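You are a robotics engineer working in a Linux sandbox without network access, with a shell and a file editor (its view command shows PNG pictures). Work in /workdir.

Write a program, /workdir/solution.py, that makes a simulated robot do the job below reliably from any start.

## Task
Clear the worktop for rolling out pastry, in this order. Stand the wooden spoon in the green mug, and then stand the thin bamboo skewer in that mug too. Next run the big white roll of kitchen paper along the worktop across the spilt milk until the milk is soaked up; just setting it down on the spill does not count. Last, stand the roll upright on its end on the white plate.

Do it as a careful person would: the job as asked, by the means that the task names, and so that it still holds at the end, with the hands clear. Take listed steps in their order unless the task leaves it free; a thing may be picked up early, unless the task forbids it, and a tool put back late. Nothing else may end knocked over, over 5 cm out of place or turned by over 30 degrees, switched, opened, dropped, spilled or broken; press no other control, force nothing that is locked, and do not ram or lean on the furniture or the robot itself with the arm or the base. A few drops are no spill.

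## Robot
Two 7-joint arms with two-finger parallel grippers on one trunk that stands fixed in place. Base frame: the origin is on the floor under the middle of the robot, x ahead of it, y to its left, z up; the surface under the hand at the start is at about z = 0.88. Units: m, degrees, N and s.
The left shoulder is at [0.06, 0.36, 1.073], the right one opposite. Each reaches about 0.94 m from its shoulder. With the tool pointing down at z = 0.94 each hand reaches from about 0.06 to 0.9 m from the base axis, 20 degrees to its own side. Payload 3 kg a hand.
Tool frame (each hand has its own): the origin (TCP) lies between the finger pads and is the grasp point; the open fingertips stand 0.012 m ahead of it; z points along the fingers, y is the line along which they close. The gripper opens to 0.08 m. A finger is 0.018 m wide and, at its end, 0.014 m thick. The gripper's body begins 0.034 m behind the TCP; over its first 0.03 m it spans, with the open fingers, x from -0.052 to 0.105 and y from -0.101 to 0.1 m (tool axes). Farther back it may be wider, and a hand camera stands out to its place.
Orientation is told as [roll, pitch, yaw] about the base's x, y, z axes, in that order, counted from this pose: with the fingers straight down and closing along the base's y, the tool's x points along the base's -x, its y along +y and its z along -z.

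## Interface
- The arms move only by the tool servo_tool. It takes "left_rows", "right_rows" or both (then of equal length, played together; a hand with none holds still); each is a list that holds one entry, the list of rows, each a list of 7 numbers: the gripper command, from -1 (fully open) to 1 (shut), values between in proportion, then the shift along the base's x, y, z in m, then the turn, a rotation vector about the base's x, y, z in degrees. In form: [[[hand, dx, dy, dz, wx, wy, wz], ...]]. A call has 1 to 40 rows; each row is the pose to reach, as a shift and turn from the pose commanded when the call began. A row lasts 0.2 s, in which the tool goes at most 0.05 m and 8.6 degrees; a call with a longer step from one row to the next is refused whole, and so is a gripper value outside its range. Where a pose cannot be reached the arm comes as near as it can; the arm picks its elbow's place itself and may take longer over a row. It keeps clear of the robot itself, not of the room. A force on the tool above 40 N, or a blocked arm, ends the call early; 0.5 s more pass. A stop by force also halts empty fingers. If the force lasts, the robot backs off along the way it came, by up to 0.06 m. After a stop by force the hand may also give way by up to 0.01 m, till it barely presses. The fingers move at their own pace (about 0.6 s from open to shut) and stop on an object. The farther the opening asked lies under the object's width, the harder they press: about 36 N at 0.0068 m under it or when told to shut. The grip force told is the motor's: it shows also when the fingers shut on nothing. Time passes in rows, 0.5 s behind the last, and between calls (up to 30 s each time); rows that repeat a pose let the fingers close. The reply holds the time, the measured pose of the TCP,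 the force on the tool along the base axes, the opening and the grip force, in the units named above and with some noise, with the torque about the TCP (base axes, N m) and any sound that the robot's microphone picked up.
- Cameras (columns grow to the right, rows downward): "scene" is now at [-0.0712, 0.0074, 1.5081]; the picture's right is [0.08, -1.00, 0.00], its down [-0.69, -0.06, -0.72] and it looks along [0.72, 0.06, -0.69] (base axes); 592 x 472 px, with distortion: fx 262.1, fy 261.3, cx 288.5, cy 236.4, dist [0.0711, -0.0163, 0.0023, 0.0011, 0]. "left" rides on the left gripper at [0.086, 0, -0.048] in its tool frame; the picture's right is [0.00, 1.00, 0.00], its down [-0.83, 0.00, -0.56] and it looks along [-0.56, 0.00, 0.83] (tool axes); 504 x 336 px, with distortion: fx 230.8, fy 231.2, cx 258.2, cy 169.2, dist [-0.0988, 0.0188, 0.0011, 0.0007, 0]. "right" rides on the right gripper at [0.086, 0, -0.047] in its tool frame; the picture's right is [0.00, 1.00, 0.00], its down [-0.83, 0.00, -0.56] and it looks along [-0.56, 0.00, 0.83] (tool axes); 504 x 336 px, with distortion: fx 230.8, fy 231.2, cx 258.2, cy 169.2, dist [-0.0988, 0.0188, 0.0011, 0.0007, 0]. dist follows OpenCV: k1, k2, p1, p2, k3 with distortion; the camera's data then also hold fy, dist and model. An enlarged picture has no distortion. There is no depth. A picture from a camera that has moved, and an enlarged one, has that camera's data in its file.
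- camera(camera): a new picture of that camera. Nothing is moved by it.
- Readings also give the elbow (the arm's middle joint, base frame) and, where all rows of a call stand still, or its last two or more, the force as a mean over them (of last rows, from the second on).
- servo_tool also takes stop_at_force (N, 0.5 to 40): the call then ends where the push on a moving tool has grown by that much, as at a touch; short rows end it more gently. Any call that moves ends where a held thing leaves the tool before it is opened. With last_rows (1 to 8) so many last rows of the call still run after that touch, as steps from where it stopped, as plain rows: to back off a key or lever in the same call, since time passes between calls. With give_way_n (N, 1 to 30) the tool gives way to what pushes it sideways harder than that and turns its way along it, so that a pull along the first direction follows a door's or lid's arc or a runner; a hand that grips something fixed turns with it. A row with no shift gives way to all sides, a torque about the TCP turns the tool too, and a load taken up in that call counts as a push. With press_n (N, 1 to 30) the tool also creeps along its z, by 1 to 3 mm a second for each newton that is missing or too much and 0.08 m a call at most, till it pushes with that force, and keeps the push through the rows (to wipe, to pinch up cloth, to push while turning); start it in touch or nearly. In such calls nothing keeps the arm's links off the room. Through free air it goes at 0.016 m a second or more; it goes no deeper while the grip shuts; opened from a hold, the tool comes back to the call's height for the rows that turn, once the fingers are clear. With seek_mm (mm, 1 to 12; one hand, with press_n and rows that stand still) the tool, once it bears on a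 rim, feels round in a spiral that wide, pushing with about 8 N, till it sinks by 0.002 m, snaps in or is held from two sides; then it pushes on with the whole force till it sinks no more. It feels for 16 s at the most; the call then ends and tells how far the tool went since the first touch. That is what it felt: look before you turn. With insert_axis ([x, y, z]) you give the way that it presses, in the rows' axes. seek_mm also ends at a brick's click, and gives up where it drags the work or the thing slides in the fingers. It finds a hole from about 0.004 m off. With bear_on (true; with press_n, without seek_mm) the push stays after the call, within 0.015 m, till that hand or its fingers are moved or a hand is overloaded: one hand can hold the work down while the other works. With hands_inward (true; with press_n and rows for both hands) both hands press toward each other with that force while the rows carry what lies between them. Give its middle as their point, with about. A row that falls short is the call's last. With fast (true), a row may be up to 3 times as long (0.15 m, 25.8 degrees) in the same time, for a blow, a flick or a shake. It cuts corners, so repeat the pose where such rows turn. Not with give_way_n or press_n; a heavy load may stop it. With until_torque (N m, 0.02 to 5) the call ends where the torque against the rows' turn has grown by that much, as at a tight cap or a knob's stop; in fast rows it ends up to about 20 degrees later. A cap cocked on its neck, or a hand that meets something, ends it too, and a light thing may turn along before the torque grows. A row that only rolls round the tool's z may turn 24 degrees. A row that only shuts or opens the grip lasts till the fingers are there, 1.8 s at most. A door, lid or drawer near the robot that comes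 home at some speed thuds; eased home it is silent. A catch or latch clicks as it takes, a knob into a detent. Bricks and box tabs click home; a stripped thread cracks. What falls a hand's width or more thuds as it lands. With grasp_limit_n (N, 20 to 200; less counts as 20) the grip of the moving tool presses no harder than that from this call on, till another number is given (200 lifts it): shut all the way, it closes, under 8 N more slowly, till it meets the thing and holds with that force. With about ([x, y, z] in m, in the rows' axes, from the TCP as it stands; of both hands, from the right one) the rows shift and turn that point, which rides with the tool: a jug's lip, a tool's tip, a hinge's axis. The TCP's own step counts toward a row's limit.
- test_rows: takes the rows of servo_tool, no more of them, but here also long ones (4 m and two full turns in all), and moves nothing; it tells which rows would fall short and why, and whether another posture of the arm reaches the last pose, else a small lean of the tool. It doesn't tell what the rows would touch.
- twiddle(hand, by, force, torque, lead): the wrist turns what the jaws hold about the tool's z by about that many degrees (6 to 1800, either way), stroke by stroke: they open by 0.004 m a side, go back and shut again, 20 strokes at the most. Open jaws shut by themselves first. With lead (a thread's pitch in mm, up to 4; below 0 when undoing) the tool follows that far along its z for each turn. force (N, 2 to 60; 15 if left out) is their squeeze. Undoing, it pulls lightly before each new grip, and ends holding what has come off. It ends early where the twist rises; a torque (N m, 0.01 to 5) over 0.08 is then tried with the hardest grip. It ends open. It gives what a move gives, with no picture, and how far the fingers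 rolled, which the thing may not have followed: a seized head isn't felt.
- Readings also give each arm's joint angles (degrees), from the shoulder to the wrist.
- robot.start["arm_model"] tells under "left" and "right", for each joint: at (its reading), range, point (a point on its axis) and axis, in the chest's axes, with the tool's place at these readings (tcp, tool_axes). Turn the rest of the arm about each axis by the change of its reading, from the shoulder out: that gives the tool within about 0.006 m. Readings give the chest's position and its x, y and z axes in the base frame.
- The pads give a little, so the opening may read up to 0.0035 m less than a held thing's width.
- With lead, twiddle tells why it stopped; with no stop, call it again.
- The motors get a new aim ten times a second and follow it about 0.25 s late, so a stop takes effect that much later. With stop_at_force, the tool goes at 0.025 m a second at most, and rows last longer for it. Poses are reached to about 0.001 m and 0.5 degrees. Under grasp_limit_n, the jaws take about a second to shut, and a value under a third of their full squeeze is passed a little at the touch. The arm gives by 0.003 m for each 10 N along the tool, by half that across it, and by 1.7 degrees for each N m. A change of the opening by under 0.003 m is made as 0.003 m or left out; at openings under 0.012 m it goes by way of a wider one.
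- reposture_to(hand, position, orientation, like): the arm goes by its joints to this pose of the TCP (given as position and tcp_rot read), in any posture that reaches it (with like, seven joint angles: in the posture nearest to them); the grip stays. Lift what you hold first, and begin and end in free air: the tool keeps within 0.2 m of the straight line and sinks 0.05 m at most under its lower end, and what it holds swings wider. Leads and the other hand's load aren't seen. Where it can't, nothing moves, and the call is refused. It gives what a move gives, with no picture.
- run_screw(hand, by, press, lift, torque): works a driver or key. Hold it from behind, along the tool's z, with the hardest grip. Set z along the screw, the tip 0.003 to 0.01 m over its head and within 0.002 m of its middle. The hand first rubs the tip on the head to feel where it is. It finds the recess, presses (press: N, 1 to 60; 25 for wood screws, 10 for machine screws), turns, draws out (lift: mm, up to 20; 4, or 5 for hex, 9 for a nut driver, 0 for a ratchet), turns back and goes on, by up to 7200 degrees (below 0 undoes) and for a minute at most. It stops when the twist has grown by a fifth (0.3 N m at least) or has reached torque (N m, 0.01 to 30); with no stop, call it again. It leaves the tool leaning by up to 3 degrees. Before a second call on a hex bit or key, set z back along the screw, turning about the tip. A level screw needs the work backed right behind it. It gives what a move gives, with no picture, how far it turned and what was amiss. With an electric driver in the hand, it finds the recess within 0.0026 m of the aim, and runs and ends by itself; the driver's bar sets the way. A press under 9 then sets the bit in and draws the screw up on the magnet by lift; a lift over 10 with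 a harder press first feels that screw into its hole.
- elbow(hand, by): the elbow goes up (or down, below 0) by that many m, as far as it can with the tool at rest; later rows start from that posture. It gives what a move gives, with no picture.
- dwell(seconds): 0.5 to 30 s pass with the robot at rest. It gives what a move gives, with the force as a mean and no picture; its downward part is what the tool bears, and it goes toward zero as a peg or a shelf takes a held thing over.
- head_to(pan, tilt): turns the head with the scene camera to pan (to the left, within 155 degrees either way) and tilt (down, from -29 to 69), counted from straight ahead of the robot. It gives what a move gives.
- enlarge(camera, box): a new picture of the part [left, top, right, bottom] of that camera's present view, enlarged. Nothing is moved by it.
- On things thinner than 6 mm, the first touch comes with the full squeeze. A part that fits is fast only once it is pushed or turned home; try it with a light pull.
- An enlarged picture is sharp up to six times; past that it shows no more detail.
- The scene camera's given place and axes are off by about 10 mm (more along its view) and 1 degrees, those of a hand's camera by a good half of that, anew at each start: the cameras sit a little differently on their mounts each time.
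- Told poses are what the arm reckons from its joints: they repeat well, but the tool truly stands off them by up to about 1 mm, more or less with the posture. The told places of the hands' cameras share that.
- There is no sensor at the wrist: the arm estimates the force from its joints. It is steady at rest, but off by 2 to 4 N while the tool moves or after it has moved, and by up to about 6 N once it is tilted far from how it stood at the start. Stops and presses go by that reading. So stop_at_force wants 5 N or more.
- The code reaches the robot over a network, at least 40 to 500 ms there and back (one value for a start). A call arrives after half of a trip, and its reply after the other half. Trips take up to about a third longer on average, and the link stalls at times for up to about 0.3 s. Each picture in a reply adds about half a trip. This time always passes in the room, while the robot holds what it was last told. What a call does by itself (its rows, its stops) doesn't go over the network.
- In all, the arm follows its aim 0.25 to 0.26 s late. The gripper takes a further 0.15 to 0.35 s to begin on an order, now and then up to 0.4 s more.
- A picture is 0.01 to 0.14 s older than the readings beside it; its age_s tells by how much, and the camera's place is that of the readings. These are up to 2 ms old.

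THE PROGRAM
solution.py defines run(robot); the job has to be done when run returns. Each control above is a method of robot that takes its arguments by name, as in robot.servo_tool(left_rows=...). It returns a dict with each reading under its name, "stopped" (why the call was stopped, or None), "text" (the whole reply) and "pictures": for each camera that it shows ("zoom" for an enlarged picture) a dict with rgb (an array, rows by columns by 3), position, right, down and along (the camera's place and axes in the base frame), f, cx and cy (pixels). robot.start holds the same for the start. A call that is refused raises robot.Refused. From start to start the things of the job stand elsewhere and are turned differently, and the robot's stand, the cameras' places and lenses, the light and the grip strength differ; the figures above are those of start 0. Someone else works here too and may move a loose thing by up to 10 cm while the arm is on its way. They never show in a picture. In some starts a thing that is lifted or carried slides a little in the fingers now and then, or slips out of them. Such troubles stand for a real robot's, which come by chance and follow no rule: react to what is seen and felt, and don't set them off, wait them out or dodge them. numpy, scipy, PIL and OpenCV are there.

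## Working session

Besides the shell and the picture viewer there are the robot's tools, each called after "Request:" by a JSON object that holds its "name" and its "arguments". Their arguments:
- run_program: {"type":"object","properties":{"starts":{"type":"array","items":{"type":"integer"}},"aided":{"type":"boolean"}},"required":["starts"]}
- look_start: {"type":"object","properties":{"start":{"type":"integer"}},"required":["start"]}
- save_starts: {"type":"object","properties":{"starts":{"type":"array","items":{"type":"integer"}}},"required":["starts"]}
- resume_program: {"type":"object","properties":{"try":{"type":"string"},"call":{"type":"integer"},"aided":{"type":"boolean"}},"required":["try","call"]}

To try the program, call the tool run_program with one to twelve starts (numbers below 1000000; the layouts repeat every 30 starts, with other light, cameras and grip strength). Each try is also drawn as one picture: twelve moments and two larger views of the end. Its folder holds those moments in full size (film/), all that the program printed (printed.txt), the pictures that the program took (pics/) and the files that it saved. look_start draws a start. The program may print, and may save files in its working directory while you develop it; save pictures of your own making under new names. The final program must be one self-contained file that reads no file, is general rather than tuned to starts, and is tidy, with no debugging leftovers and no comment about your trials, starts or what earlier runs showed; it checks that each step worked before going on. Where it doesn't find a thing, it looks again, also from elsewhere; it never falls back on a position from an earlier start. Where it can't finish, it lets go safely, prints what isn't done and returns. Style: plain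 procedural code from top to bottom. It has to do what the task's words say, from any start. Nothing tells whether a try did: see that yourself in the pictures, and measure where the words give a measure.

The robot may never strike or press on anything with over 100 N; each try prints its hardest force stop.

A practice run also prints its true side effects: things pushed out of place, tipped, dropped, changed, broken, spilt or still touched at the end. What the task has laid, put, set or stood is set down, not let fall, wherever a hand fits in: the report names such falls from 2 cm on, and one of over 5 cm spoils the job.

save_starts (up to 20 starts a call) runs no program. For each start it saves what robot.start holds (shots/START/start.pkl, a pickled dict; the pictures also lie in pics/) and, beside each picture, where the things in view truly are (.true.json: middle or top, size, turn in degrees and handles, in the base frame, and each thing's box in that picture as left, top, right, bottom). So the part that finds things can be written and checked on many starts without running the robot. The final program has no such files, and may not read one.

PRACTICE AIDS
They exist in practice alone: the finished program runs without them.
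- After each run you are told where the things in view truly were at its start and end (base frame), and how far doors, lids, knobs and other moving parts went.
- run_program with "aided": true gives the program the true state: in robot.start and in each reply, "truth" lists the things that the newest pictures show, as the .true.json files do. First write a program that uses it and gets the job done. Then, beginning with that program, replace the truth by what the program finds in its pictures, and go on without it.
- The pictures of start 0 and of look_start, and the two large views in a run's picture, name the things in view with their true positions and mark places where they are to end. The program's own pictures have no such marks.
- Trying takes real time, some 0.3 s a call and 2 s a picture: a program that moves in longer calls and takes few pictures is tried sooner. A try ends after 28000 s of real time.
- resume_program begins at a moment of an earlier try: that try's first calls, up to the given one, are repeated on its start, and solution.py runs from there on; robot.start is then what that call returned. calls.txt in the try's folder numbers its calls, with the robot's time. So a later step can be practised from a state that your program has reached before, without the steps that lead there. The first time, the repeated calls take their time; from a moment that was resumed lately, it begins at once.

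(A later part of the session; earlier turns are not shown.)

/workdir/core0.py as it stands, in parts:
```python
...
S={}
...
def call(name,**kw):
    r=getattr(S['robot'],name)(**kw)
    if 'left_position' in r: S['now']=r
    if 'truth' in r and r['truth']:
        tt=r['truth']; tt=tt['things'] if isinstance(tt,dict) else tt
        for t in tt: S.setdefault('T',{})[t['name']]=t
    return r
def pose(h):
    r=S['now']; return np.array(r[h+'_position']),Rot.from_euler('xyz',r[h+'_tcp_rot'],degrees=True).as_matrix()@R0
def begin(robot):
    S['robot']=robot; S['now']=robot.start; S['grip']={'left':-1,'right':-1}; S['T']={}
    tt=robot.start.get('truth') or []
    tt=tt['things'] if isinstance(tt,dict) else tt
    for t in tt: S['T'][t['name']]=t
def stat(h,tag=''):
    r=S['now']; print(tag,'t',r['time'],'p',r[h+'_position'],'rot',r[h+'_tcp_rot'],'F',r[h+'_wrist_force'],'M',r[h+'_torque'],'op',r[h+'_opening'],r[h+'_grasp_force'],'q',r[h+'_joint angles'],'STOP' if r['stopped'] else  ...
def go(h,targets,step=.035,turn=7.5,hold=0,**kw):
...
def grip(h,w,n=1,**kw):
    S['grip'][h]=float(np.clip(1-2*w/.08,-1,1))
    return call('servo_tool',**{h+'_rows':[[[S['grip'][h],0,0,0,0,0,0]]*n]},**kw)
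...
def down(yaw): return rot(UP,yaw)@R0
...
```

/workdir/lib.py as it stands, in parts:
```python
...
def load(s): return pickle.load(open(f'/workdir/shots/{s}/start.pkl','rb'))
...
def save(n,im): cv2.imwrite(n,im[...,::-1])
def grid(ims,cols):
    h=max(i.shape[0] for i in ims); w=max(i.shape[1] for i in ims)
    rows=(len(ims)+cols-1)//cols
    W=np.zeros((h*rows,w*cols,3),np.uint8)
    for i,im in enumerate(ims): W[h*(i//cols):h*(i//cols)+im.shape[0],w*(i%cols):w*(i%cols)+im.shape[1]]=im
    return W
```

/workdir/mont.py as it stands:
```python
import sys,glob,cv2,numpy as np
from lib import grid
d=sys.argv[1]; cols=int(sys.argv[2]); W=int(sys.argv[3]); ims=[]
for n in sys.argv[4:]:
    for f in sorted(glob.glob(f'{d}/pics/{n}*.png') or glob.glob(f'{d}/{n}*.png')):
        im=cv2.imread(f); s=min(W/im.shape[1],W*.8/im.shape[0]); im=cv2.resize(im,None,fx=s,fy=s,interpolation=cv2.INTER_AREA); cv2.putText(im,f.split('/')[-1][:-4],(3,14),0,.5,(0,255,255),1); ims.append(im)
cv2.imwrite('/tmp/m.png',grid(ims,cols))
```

Request:
{"name": "resume_program", "arguments": {"try": "runs/004_start0", "call": 79, "aided": true}}

```text
start 0: the program ran to its end; ended at 114 s after 35 calls; force stops 0; side effects: kitchen roll is still touched; picture: runs/005_start0/film.png
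truly, at the start (base frame, m): wooden spoon middle [0.739, 0.461, 0.888], turned 98.0 degrees; mug middle [0.835, 0.082, 0.927], turned 179.0 degrees; bamboo skewer middle [0.604, 0.513, 0.882], turned -86.0 degrees; kitchen roll middle [0.632, -0.077, 0.995], turned -128.0 degrees; side plate middle [0.69, -0.3, 0.89], turned -90.0 degrees
truly, at the end (base frame, m): wooden spoon middle [0.879, 0.037, 1.012], turned 118.0 degrees; mug middle [0.835, 0.082, 0.927], turned 179.0 degrees; bamboo skewer middle [0.836, 0.055, 0.973], turned -99.0 degrees; kitchen roll middle [0.631, -0.066, 0.998], turned -127.0 degrees; side plate middle [0.69, -0.3, 0.89], turned -90.0 degrees; loaf tin middle [0.955, -0.145, 0.915], turned 2.0 degrees; pastry brush middle [0.93, -0.245, 0.886], turned -2.0 degrees
truly, parts that move: baking cupboard drawer slides from 0 (shut) to 475 (open) mm: 0 at the start, 0 to 0 on the way, 0 at the end
M [0.08, -0.31, 0.14] op 0.0402 0.2 q [-16.5, -22.2, -7.7, 115.2, -2.5, 86.7, -23.7]  
above t 87.5 p [0.6036, -0.101, 1.2004] rot [-0.2, 0.0, -50.1] F [-0.5, 0.2, 0.4] M [-0.22, -0.13, 0.09] op 0.0519 0.0 q [23.7, 7.6, 1.9, 89.8, -0.3, 82.8, 75.8]  
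in t 91.7 p [0.603, -0.1011, 1.0869] rot [0.3, 0.2, -49.9] F [-2.2, -0.1, 1.1] M [0.04, -0.23, -0.1] op 0.0519 0.0 q [23.3, 8.5, 2.2, 105.4, 0.0, 65.9, 75.4]  
   kitchen roll [0.632, -0.077, 0.995] -128.0 0 [0.88, 1.11] None
shut t 93.2 p [0.6032, -0.1007, 1.0874] rot [0.3, 0.2, -49.9] F [-2.1, 0.1, 1.6] M [0.02, -0.33, -0.08] op 0.0285 35.8 q [23.4, 8.5, 2.2, 105.3, -0.1, 66.0, 75.5]  
   kitchen roll [0.631, -0.077, 0.995] -128.0 0 [0.88, 1.11] None
lift t 96.4 p [0.6038, -0.1014, 1.0996] rot [-0.2, -0.2, -49.9] F [-0.8, 0.3, -1.0] M [0.08, -0.17, -0.02] op 0.0281 35.6 q [23.4, 8.4, 2.2, 103.5, -0.6, 68.3, 75.7]  
   kitchen roll [0.632, -0.079, 1.007] -128.0 1 [0.891, 1.122] None
touch t 99.2 p [0.6033, -0.1019, 1.0874] rot [0.1, 0.2, -50.4] F [-0.8, 0.2, 1.1] M [-0.22, -0.01, 0.04] op 0.0281 36.2 q [23.3, 8.5, 2.2, 105.1, -0.1, 66.3, 75.9] STOP stopped in row 9 (right hand): the force on the tool changed by as much as was asked; the commanded pose now lies on the row's line, as far along as the tool got
   kitchen roll [0.631, -0.079, 0.995] -128.0 0 [0.88, 1.11] None
wipe t 102.2 p [0.604, -0.0512, 1.0878] rot [0.0, 0.0, -50.0] F [-1.6, -3.2, 4.1] M [0.06, -0.18, 0.22] op 0.0281 36.3 q [26.0, 12.9, 4.0, 99.2, -1.0, 68.0, 80.2]  
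   kitchen roll [0.632, -0.028, 0.995] -128.0 0 [0.88, 1.111] None
wipe t 104.4 p [0.6025, -0.0005, 1.0876] rot [0.2, 0.1, -50.0] F [-1.6, -2.0, 4.8] M [0.21, -0.31, 0.0] op 0.0281 36.2 q [28.8, 17.6, 5.5, 92.7, -1.7, 69.7, 84.5]  
   kitchen roll [0.631, 0.023, 0.995] -128.0 0 [0.88, 1.11] None
wipe t 106.5 p [0.604, 0.0474, 1.0887] rot [-0.4, -0.7, -50.1] F [-1.3, -4.7, 6.2] M [0.18, -0.03, 0.03] op 0.0281 35.4 q [32.0, 23.7, 6.3, 83.4, -3.4, 73.5, 88.8]  
   kitchen roll [0.632, 0.069, 0.996] -128.0 1 [0.879, 1.112] None
wipe t 108.7 p [0.6028, 0.0993, 1.0881] rot [0.1, -0.2, -49.7] F [-0.2, -3.6, 10.3] M [-0.49, 0.1, -0.06] op 0.0281 35.9 q [35.1, 30.4, 7.2, 73.2, -3.9, 76.5, 91.9]  
   kitchen roll [0.631, 0.123, 0.995] -127.0 0 [0.88, 1.111] None
back t 113.5 p [0.6036, -0.0966, 1.0887] rot [1.9, 1.0, -49.5] F [0.1, 3.9, 10.5] M [0.58, -0.5, 0.21] op 0.0285 36.2 q [22.8, 8.1, 2.8, 105.9, 1.1, 64.4, 74.6]  
   kitchen roll [0.631, -0.066, 0.998] -127.0 4 [0.878, 1.119] None
```

```bash
cd /workdir; d=$(ls -d runs/* | tail -1); head -14 $d/printed.txt | cut -c1-330; python3 mont.py $d 4 420 '*zoom' '*right'
```

```text
 t 83.9 p [0.4512, 0.5503, 1.2504] rot [-0.3, -0.3, -0.2] F [-1.8, -1.2, -0.2] M [0.08, -0.31, 0.14] op 0.0402 0.2 q [-16.5, -22.2, -7.7, 115.2, -2.5, 86.7, -23.7]  
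above t 87.5 p [0.6036, -0.101, 1.2004] rot [-0.2, 0.0, -50.1] F [-0.5, 0.2, 0.4] M [-0.22, -0.13, 0.09] op 0.0519 0.0 q [23.7, 7.6, 1.9, 89.8, -0.3, 82.8, 75.8]  
in t 91.7 p [0.603, -0.1011, 1.0869] rot [0.3, 0.2, -49.9] F [-2.2, -0.1, 1.1] M [0.04, -0.23, -0.1] op 0.0519 0.0 q [23.3, 8.5, 2.2, 105.4, 0.0, 65.9, 75.4]  
   kitchen roll [0.632, -0.077, 0.995] -128.0 0 [0.88, 1.11] None
shut t 93.2 p [0.6032, -0.1007, 1.0874] rot [0.3, 0.2, -49.9] F [-2.1, 0.1, 1.6] M [0.02, -0.33, -0.08] op 0.0285 35.8 q [23.4, 8.5, 2.2, 105.3, -0.1, 66.0, 75.5]  
   kitchen roll [0.631, -0.077, 0.995] -128.0 0 [0.88, 1.11] None
lift t 96.4 p [0.6038, -0.1014, 1.0996] rot [-0.2, -0.2, -49.9] F [-0.8, 0.3, -1.0] M [0.08, -0.17, -0.02] op 0.0281 35.6 q [23.4, 8.4, 2.2, 103.5, -0.6, 68.3, 75.7]  
   kitchen roll [0.632, -0.079, 1.007] -128.0 1 [0.891, 1.122] None
touch t 99.2 p [0.6033, -0.1019, 1.0874] rot [0.1, 0.2, -50.4] F [-0.8, 0.2, 1.1] M [-0.22, -0.01, 0.04] op 0.0281 36.2 q [23.3, 8.5, 2.2, 105.1, -0.1, 66.3, 75.9] STOP stopped in row 9 (right hand): the force on the tool changed by as much as was asked; the commanded pose now lies on the row's line, as far along as the tool got
   kitchen roll [0.631, -0.079, 0.995] -128.0 0 [0.88, 1.11] None
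wipe t 102.2 p [0.604, -0.0512, 1.0878] rot [0.0, 0.0, -50.0] F [-1.6, -3.2, 4.1] M [0.06, -0.18, 0.22] op 0.0281 36.3 q [26.0, 12.9, 4.0, 99.2, -1.0, 68.0, 80.2]  
   kitchen roll [0.632, -0.028, 0.995] -128.0 0 [0.88, 1.111] None
wipe t 104.4 p [0.6025, -0.0005, 1.0876] rot [0.2, 0.1, -50.0] F [-1.6, -2.0, 4.8] M [0.21, -0.31, 0.0] op 0.0281 36.2 q [28.8, 17.6, 5.5, 92.7, -1.7, 69.7, 84.5]  
   kitchen roll [0.631, 0.023, 0.995] -128.0 0 [0.88, 1.11] None
```

View /tmp/m.png

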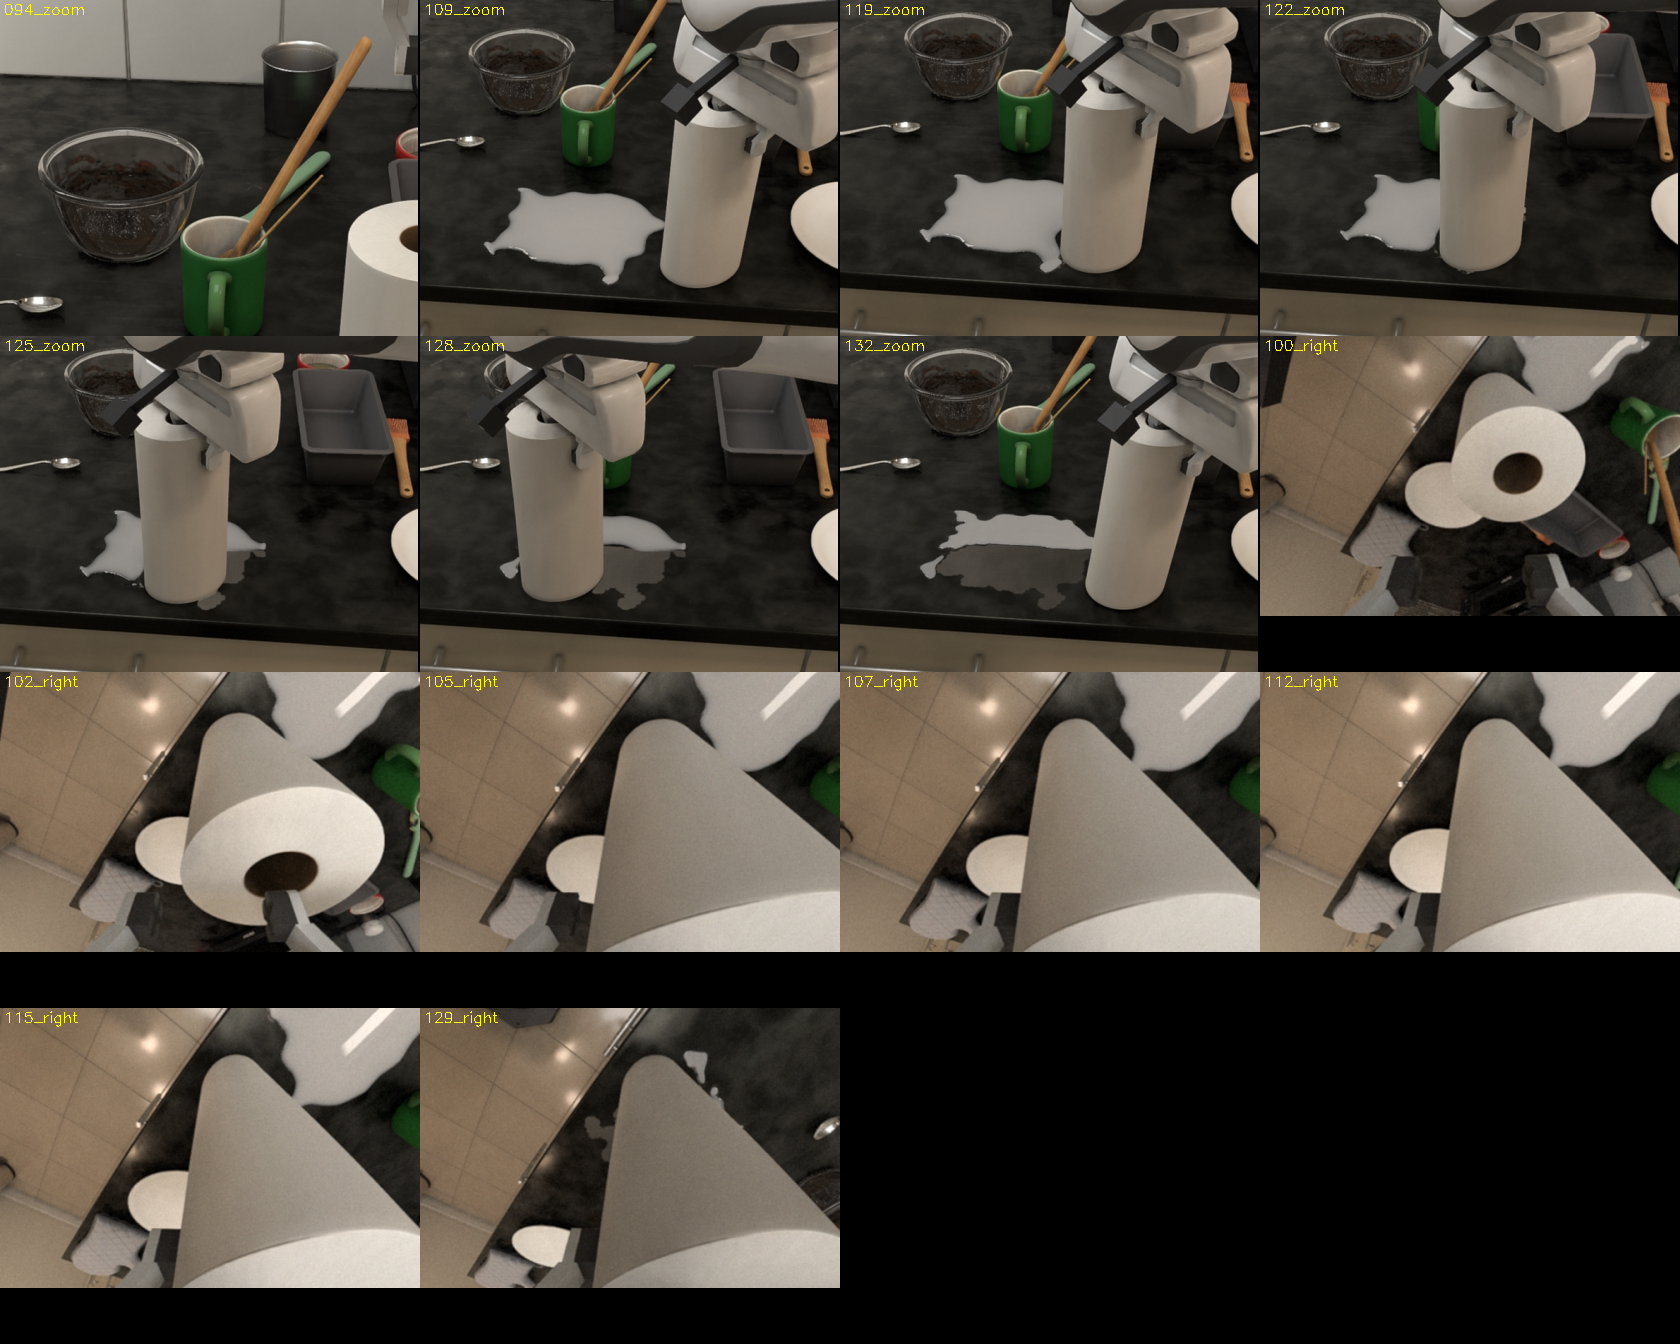

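```bash
cd /workdir; tail -3 runs/005_start0/calls.txt; cat > e4.py <<'E'
def tell(*names):
    for n in names:
        t=S['T'][n]; print('  ',n,t['centre'],t['yaw'],t['tilt'],t['foot_top_z'],t.get('handles'))
def run(robot):
    begin(robot); S['grip']['left']=0; S['grip']['right']=1
    box=[235,195,335,250]
    def z(): call('enlarge',camera='scene',box=box); tell('kitchen roll')
    yaw=-50; R=down(yaw); n=R[:,1]
    def at(x,y,h): return (np.array([x,y,h])-n*.0375,R)
    z()
    call('dwell',seconds=20); z()
    go('right',[at(.632,-.077,1.0875)]); grip('right',.05,3); grip('right',0); stat('right','regrip'); z()
    for h,x in ((1.0925,.70),(1.090,.70),(1.0885,.70),(1.0885,.632),(1.0885,.632)):
        go('right',[at(x,-.077,h)],step=.012)
        go('right',[at(x,.09,h)],step=.012); stat('right',f'wipe{h}'); call('camera',camera='scene'); tell('kitchen roll')
        go('right',[at(x,-.077,h)],step=.012); stat('right','back'); z()
    call('dwell',seconds=30); z()
E
cat core0.py e4.py > solution.py
```

```text
112 113.5 s servo_tool
113 113.7 s camera
114 114.0 s enlarge
```

Request:
{"name": "resume_program", "arguments": {"try": "runs/005_start0", "call": 114, "aided": true}}

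```text
start 0: the program ran to its end; ended at 216 s after 34 calls; force stops 0; side effects: kitchen roll is still touched; picture: runs/006_start0/film.png
truly, at the start (base frame, m): wooden spoon middle [0.739, 0.461, 0.888], turned 98.0 degrees; mug middle [0.835, 0.082, 0.927], turned 179.0 degrees; bamboo skewer middle [0.604, 0.513, 0.882], turned -86.0 degrees; kitchen roll middle [0.632, -0.077, 0.995], turned -128.0 degrees; side plate middle [0.69, -0.3, 0.89], turned -90.0 degrees
truly, at the end (base frame, m): wooden spoon middle [0.879, 0.037, 1.012], turned 118.0 degrees; mug middle [0.835, 0.082, 0.927], turned 179.0 degrees; bamboo skewer middle [0.836, 0.055, 0.973], turned -99.0 degrees; kitchen roll middle [0.631, -0.079, 1.004], turned -123.0 degrees; side plate middle [0.69, -0.3, 0.89], turned -90.0 degrees; loaf tin middle [0.955, -0.145, 0.915], turned 2.0 degrees; pastry brush middle [0.93, -0.245, 0.886], turned -2.0 degrees
truly, parts that move: baking cupboard drawer slides from 0 (shut) to 475 (open) mm: 0 at the start, 0 to 0 on the way, 0 at the end
 66.2, 75.6]  
   kitchen roll [0.632, -0.075, 0.995] -130.0 0 [0.88, 1.111] None
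wipe1.0925 t 147.0 p [0.673, 0.065, 1.0879] rot [0.8, -1.1, -50.2] F [-1.6, -4.2, 13.5] M [-0.7, 0.05, 0.17] op 0.0293 31.2 q [32.5, 39.1, 4.1, 59.2, -3.7, 80.9, 86.5]  
   kitchen roll [0.706, 0.073, 1.002] -125.0 11 [0.875, 1.13] None
back t 150.7 p [0.6712, -0.0988, 1.0844] rot [0.1, 0.8, -50.0] F [-1.0, 0.4, -0.6] M [0.12, -0.23, -0.1] op 0.0281 34.4 q [21.4, 20.4, 1.8, 88.9, 0.2, 70.8, 73.0]  
   kitchen roll [0.699, -0.076, 1.0] -122.0 1 [0.884, 1.116] None
wipe1.09 t 155.3 p [0.6709, 0.0659, 1.0895] rot [0.3, -0.2, -49.6] F [-0.8, -0.5, -1.3] M [0.04, -0.07, -0.02] op 0.0281 34.3 q [32.3, 39.4, 4.4, 58.3, -3.0, 82.1, 85.7]  
   kitchen roll [0.7, 0.088, 1.005] -122.0 1 [0.888, 1.121] None
back t 159.0 p [0.672, -0.1011, 1.0902] rot [-0.2, 0.2, -50.1] F [-0.8, 1.1, -1.3] M [-0.05, -0.19, 0.1] op 0.0281 33.8 q [21.7, 20.3, 1.4, 88.2, -0.3, 71.8, 73.2]  
   kitchen roll [0.7, -0.08, 1.006] -122.0 1 [0.889, 1.122] None
wipe1.0885 t 163.6 p [0.6712, 0.0654, 1.0886] rot [0.1, -0.1, -50.1] F [-1.0, -1.0, 0.2] M [0.01, -0.01, 0.01] op 0.0281 33.9 q [32.4, 39.6, 4.2, 58.0, -2.8, 82.4, 86.1]  
   kitchen roll [0.7, 0.087, 1.004] -122.0 1 [0.887, 1.12] None
back t 167.3 p [0.6717, -0.1006, 1.0883] rot [0.1, 0.0, -50.1] F [-0.5, 0.9, -1.1] M [-0.33, 0.0, 0.15] op 0.0281 35.0 q [21.9, 20.1, 1.2, 88.8, -0.5, 71.0, 73.3]  
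   kitchen roll [0.7, -0.079, 1.004] -123.0 1 [0.887, 1.121] None
wipe1.0885 t 172.9 p [0.6032, 0.0651, 1.0893] rot [0.1, 0.2, -50.2] F [-0.3, -0.7, 0.4] M [-0.06, -0.09, 0.13] op 0.0281 34.9 q [32.7, 25.5, 6.8, 80.8, -2.9, 73.8, 89.8]  
   kitchen roll [0.632, 0.088, 1.005] -123.0 1 [0.888, 1.121] None
back t 176.7 p [0.6041, -0.1003, 1.0881] rot [-0.2, -0.2, -50.2] F [-0.1, 1.5, -0.1] M [-0.2, -0.04, 0.13] op 0.0281 34.5 q [23.2, 8.8, 2.5, 104.6, -0.7, 66.6, 76.1]  
   kitchen roll [0.632, -0.079, 1.003] -123.0 2 [0.886, 1.12] None
wipe1.0885 t 181.2 p [0.6032, 0.0662, 1.0884] rot [0.2, -0.1, -50.2] F [-0.1, -0.4, -1.2] M [0.12, -0.18, -0.03] op 0.0281 34.6 q [32.7, 25.5, 7.0, 80.8, -3.3, 73.7, 90.1]  
   kitchen roll [0.632, 0.088, 1.004] -123.0 1 [0.887, 1.12] None
back t 185.0 p [0.6039, -0.1013, 1.0887] rot [-0.2, 0.2, -50.2] F [-0.3, 1.2, -0.4] M [-0.15, -0.1, 0.09] op 0.0281 33.9 q [22.9, 8.8, 2.7, 104.6, -0.3, 66.9, 75.8]  
   kitchen roll [0.631, -0.079, 1.004] -123.0 1 [0.887, 1.12] None
   kitchen roll [0.631, -0.079, 1.004] -123.0 1 [0.887, 1.12] None
```

```bash
cd /workdir; d=$(ls -d runs/* | tail -1); head -14 $d/printed.txt | cut -c1-330; python3 mont.py $d 3 590 '*zoom'
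```

```text
   kitchen roll [0.631, -0.066, 0.998] -127.0 4 [0.878, 1.119] None
   kitchen roll [0.631, -0.067, 0.998] -127.0 4 [0.878, 1.118] None
regrip t 140.7 p [0.604, -0.0992, 1.0893] rot [0.4, 0.3, -50.0] F [-1.3, 0.0, 0.8] M [-0.23, -0.22, 0.15] op 0.0296 35.4 q [23.0, 8.7, 2.7, 104.8, -0.1, 66.2, 75.6]  
   kitchen roll [0.632, -0.075, 0.995] -130.0 0 [0.88, 1.111] None
wipe1.0925 t 147.0 p [0.673, 0.065, 1.0879] rot [0.8, -1.1, -50.2] F [-1.6, -4.2, 13.5] M [-0.7, 0.05, 0.17] op 0.0293 31.2 q [32.5, 39.1, 4.1, 59.2, -3.7, 80.9, 86.5]  
   kitchen roll [0.706, 0.073, 1.002] -125.0 11 [0.875, 1.13] None
back t 150.7 p [0.6712, -0.0988, 1.0844] rot [0.1, 0.8, -50.0] F [-1.0, 0.4, -0.6] M [0.12, -0.23, -0.1] op 0.0281 34.4 q [21.4, 20.4, 1.8, 88.9, 0.2, 70.8, 73.0]  
   kitchen roll [0.699, -0.076, 1.0] -122.0 1 [0.884, 1.116] None
wipe1.09 t 155.3 p [0.6709, 0.0659, 1.0895] rot [0.3, -0.2, -49.6] F [-0.8, -0.5, -1.3] M [0.04, -0.07, -0.02] op 0.0281 34.3 q [32.3, 39.4, 4.4, 58.3, -3.0, 82.1, 85.7]  
   kitchen roll [0.7, 0.088, 1.005] -122.0 1 [0.888, 1.121] None
back t 159.0 p [0.672, -0.1011, 1.0902] rot [-0.2, 0.2, -50.1] F [-0.8, 1.1, -1.3] M [-0.05, -0.19, 0.1] op 0.0281 33.8 q [21.7, 20.3, 1.4, 88.2, -0.3, 71.8, 73.2]  
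   kitchen roll [0.7, -0.08, 1.006] -122.0 1 [0.889, 1.122] None
wipe1.0885 t 163.6 p [0.6712, 0.0654, 1.0886] rot [0.1, -0.1, -50.1] F [-1.0, -1.0, 0.2] M [0.01, -0.01, 0.01] op 0.0281 33.9 q [32.4, 39.6, 4.2, 58.0, -2.8, 82.4, 86.1]  
   kitchen roll [0.7, 0.087, 1.004] -122.0 1 [0.887, 1.12] None
```

View /tmp/m.png

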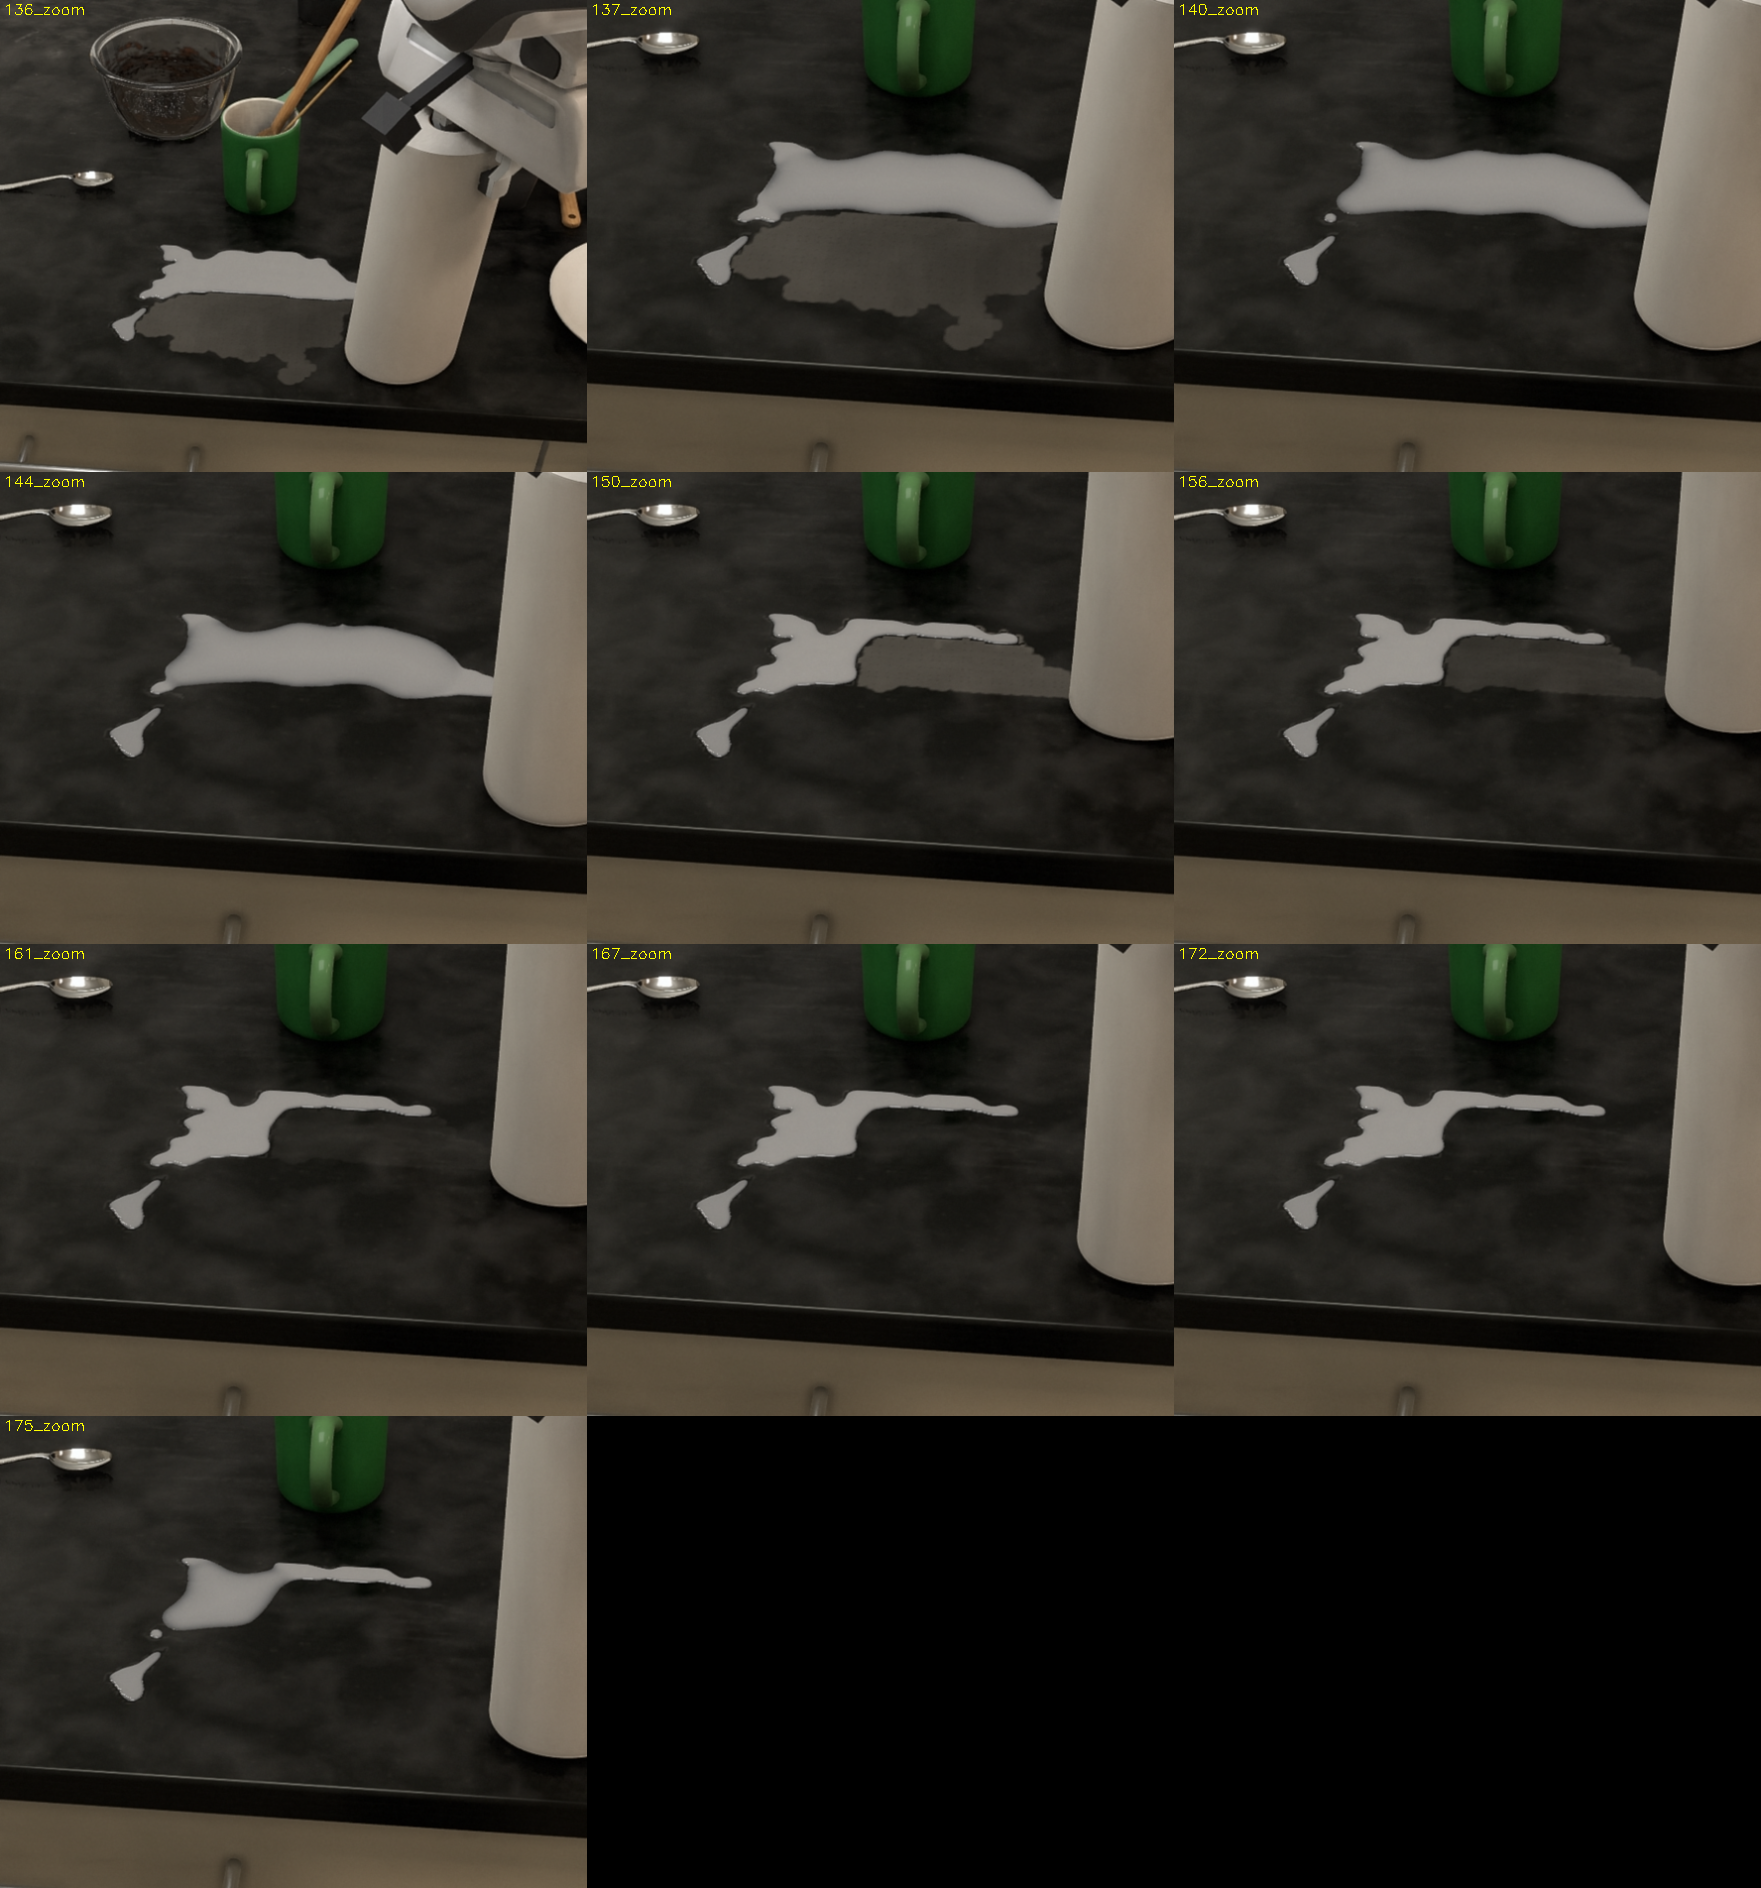

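```bash
cd /workdir; cat > e5.py <<'E'
def tell(*names):
    for n in names:
        t=S['T'][n]; print('  ',n,t['centre'],t['yaw'],t['tilt'],t['foot_top_z'],t.get('handles'))
def run(robot):
    begin(robot); S['grip']['left']=0
    box=[235,195,335,250]
    def z(): call('enlarge',camera='scene',box=box); tell('kitchen roll')
    go('left',[([.45,.55,1.25],down(0))])
    yaw=-50; R=down(yaw); n=R[:,1]
    def at(x,y,h): return (np.array([x,y,h])-n*.0375,R)
    grip('right',.046)
    go('right',[at(.632,-.077,1.2),at(.632,-.077,1.135)]); go('right',[at(.632,-.077,1.135)])
    go('right',[at(.632,-.077,1.083)],step=.005,stop_at_force=8); stat('right','in')
    grip('right',0); stat('right','shut')
    for dz,x,st in ((.004,.60,.012),(.0025,.60,.012),(.0012,.62,.012),(0,.65,.03),(-.001,.69,.012)):
        p,_=pose('right'); go('right',[(p+[0,0,.012],None),at(x,-.07,1.095)],step=.02)
        go('right',[at(x,-.07,1.075)],step=.002,stop_at_force=5); stat('right','touch')
        N=int(.18/st)
        rows=[[1,0,0,dz,0,0,0]]*2+[[1,0,.18*k/N,dz,0,0,0] for k in range(1,N+1)]
        call('servo_tool',right_rows=[rows]); stat('right',f'wipe{dz}'); call('camera',camera='scene'); tell('kitchen roll')
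        p,_=pose('right'); go('right',[(p+[0,0,.012],None),at(x,-.07,1.095)],step=.02); z()
E
cat core0.py e5.py > solution.py
```

```text
(no output)
```

Request:
{"name": "resume_program", "arguments": {"try": "runs/004_start0", "call": 79, "aided": true}}

```text
start 0: the program ran to its end; ended at 146 s after 36 calls; force stops 0; side effects: kitchen roll is still touched; picture: runs/007_start0/film.png
truly, at the start (base frame, m): wooden spoon middle [0.739, 0.461, 0.888], turned 98.0 degrees; mug middle [0.835, 0.082, 0.927], turned 179.0 degrees; bamboo skewer middle [0.604, 0.513, 0.882], turned -86.0 degrees; kitchen roll middle [0.632, -0.077, 0.995], turned -128.0 degrees; side plate middle [0.69, -0.3, 0.89], turned -90.0 degrees
truly, at the end (base frame, m): wooden spoon middle [0.879, 0.037, 1.012], turned 118.0 degrees; mug middle [0.835, 0.082, 0.927], turned 179.0 degrees; bamboo skewer middle [0.836, 0.055, 0.973], turned -99.0 degrees; kitchen roll middle [0.69, -0.071, 1.005], turned -128.0 degrees; side plate middle [0.69, -0.3, 0.89], turned -90.0 degrees; loaf tin middle [0.955, -0.145, 0.915], turned 2.0 degrees; pastry brush middle [0.93, -0.245, 0.886], turned -2.0 degrees
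truly, parts that move: baking cupboard drawer slides from 0 (shut) to 475 (open) mm: 0 at the start, 0 to 0 on the way, 0 at the end
 [0.0, -0.1, -49.9] F [0.1, -1.1, 0.3] M [0.18, -0.15, 0.08] op 0.0285 36.4 q [23.9, 4.3, 3.7, 111.2, -0.4, 64.6, 77.6] STOP stopped in row 9 (right hand): the force on the tool changed by as much as was asked; the commanded pose now lies on the row's line, as far along as the tool got
wipe0.0025 t 111.4 p [0.5708, 0.0856, 1.0866] rot [-0.1, -0.1, -49.9] F [-1.3, 0.2, -0.8] M [-0.31, -0.09, 0.14] op 0.0285 35.8 q [33.7, 23.2, 9.1, 84.7, -3.9, 72.5, 93.2]  
   kitchen roll [0.599, 0.109, 0.997] -127.0 0 [0.882, 1.113] None
   kitchen roll [0.599, -0.071, 1.006] -127.0 0 [0.89, 1.121] None
touch t 118.3 p [0.5914, -0.094, 1.0843] rot [0.2, 0.1, -50.0] F [-1.5, -0.5, 0.0] M [-0.17, -0.01, 0.07] op 0.0285 36.4 q [22.9, 7.4, 3.8, 107.2, -0.4, 65.3, 76.8] STOP stopped in row 9 (right hand): the force on the tool changed by as much as was asked; the commanded pose now lies on the row's line, as far along as the tool got
wipe0.0012 t 122.5 p [0.5914, 0.086, 1.0854] rot [0.1, 0.1, -50.0] F [-1.1, -0.7, -1.4] M [0.03, -0.12, 0.05] op 0.0285 36.2 q [33.3, 26.4, 8.6, 80.1, -3.8, 73.7, 92.1]  
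   kitchen roll [0.619, 0.11, 0.996] -128.0 0 [0.881, 1.111] None
   kitchen roll [0.619, -0.071, 1.005] -128.0 0 [0.89, 1.121] None
touch t 129.5 p [0.6221, -0.094, 1.0844] rot [0.2, 0.0, -50.0] F [0.8, 0.2, -0.1] M [-0.07, 0.17, 0.05] op 0.0285 35.9 q [22.2, 12.2, 3.4, 100.7, -0.8, 67.0, 75.8] STOP stopped in row 8 (right hand): the force on the tool changed by as much as was asked; the commanded pose now lies on the row's line, as far along as the tool got
wipe0 t 131.8 p [0.6217, 0.0853, 1.0842] rot [0.2, 0.1, -50.0] F [-0.3, -0.5, -1.8] M [-0.13, -0.12, 0.02] op 0.0285 35.8 q [33.2, 31.8, 7.4, 71.6, -3.9, 76.6, 90.4]  
   kitchen roll [0.649, 0.11, 0.995] -127.0 0 [0.88, 1.11] None
   kitchen roll [0.649, -0.07, 1.006] -127.0 0 [0.89, 1.121] None
touch t 138.6 p [0.6611, -0.0943, 1.0846] rot [-0.1, 0.0, -49.9] F [-1.0, -1.2, 1.1] M [0.04, 0.11, -0.11] op 0.0285 36.2 q [21.4, 18.9, 2.9, 91.0, -1.1, 70.2, 74.4] STOP stopped in row 8 (right hand): the force on the tool changed by as much as was asked; the commanded pose now lies on the row's line, as far along as the tool got
wipe-0.001 t 142.8 p [0.6612, 0.0858, 1.0846] rot [-0.1, -0.1, -49.9] F [-0.6, -1.3, 3.1] M [-0.06, -0.08, -0.07] op 0.0285 35.9 q [33.4, 41.1, 5.6, 56.1, -3.8, 83.0, 88.0]  
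   kitchen roll [0.689, 0.109, 0.995] -127.0 0 [0.88, 1.111] None
   kitchen roll [0.69, -0.071, 1.005] -128.0 0 [0.89, 1.121] None
```

```bash
cd /workdir; d=$(ls -d runs/* | tail -1); head -8 $d/printed.txt | cut -c1-230; python3 mont.py $d 3 500 '*zoom'
```

```text
in t 91.6 p [0.6033, -0.1008, 1.0839] rot [0.1, 0.2, -50.0] F [-1.7, 0.0, 1.1] M [0.12, -0.21, -0.02] op 0.046 0.1 q [23.4, 8.8, 2.2, 105.4, -0.1, 65.8, 75.6]  
shut t 92.9 p [0.6033, -0.1009, 1.0842] rot [0.1, 0.2, -50.0] F [-1.8, 0.5, 1.4] M [-0.07, -0.32, 0.08] op 0.0289 35.8 q [23.4, 8.7, 2.2, 105.4, -0.2, 65.8, 75.6]  
touch t 96.5 p [0.571, -0.0943, 1.0842] rot [0.1, 0.1, -50.0] F [-0.6, 0.3, 1.7] M [0.13, -0.05, -0.09] op 0.0285 36.2 q [24.3, 4.2, 3.2, 111.3, -0.1, 64.4, 77.6] STOP stopped in row 8 (right hand): the force on the tool changed b
wipe0.004 t 100.5 p [0.5713, 0.0862, 1.0874] rot [0.1, -0.2, -49.5] F [-1.8, 0.1, -0.9] M [-0.03, -0.15, 0.11] op 0.0285 35.8 q [34.1, 23.2, 8.7, 84.6, -3.7, 72.4, 92.8]  
   kitchen roll [0.6, 0.11, 0.999] -127.0 0 [0.883, 1.114] None
   kitchen roll [0.6, -0.071, 1.006] -128.0 0 [0.891, 1.122] None
touch t 107.4 p [0.571, -0.0945, 1.0846] rot [0.0, -0.1, -49.9] F [0.1, -1.1, 0.3] M [0.18, -0.15, 0.08] op 0.0285 36.4 q [23.9, 4.3, 3.7, 111.2, -0.4, 64.6, 77.6] STOP stopped in row 9 (right hand): the force on the tool changed 
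wipe0.0025 t 111.4 p [0.5708, 0.0856, 1.0866] rot [-0.1, -0.1, -49.9] F [-1.3, 0.2, -0.8] M [-0.31, -0.09, 0.14] op 0.0285 35.8 q [33.7, 23.2, 9.1, 84.7, -3.9, 72.5, 93.2]  
```

View /tmp/m.png

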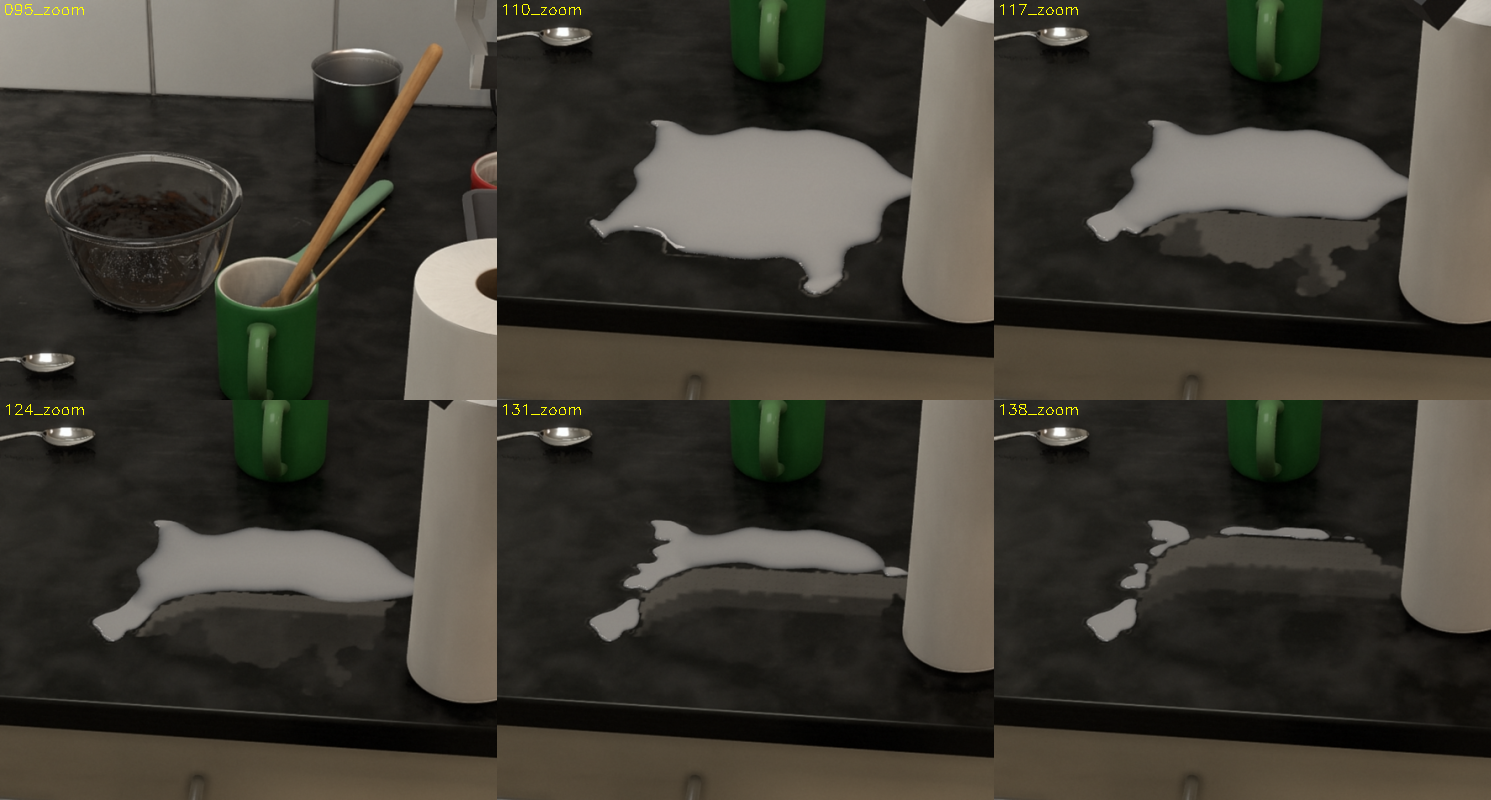

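```bash
cd /workdir; python3 -c "
from lib import *
ims=[]
for s in range(0,30):
    st=load(s)
    print(s,[ (c,st['pictures'][c]['rgb'].shape[:2],st['pictures'][c]['f'],round(st['pictures'][c]['dist'][0],2),st['pictures'][c]['model']) for c in ('scene','left','right')]) if s<8 else 0
    im=cv2.resize(st['pictures']['left']['rgb'],(336,224),interpolation=cv2.INTER_AREA); cv2.putText(im,str(s),(5,20),0,.6,(255,255,0),2); ims.append(im)
save('/tmp/m.png',grid(ims,5))
"
```

```text
0 [('scene', (472, 592), 262.1, np.float64(0.07), 'radial'), ('left', (336, 504), 230.8, np.float64(-0.1), 'radial'), ('right', (336, 504), 230.8, np.float64(-0.1), 'radial')]
1 [('scene', (472, 592), 237.7, np.float64(0.07), 'radial'), ('left', (336, 504), 230.8, np.float64(-0.1), 'radial'), ('right', (336, 504), 230.8, np.float64(-0.1), 'radial')]
2 [('scene', (472, 592), 268.9, np.float64(0.07), 'radial'), ('left', (336, 504), 230.8, np.float64(-0.1), 'radial'), ('right', (336, 504), 230.8, np.float64(-0.1), 'radial')]
3 [('scene', (472, 592), 214.4, np.float64(0.07), 'radial'), ('left', (336, 504), 230.8, np.float64(-0.1), 'radial'), ('right', (336, 504), 230.8, np.float64(-0.1), 'radial')]
4 [('scene', (472, 592), 278.2, np.float64(0.07), 'radial'), ('left', (336, 504), 230.8, np.float64(-0.1), 'radial'), ('right', (336, 504), 230.8, np.float64(-0.1), 'radial')]
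5 [('scene', (472, 592), 260.6, np.float64(0.07), 'radial'), ('left', (336, 504), 230.8, np.float64(-0.1), 'radial'), ('right', (336, 504), 230.8, np.float64(-0.1), 'radial')]
6 [('scene', (472, 592), 262.2, np.float64(0.07), 'radial'), ('left', (336, 504), 230.8, np.float64(-0.1), 'radial'), ('right', (336, 504), 230.8, np.float64(-0.1), 'radial')]
7 [('scene', (472, 592), 214.3, np.float64(0.07), 'radial'), ('left', (336, 504), 230.8, np.float64(-0.1), 'radial'), ('right', (336, 504), 230.8, np.float64(-0.1), 'radial')]
```

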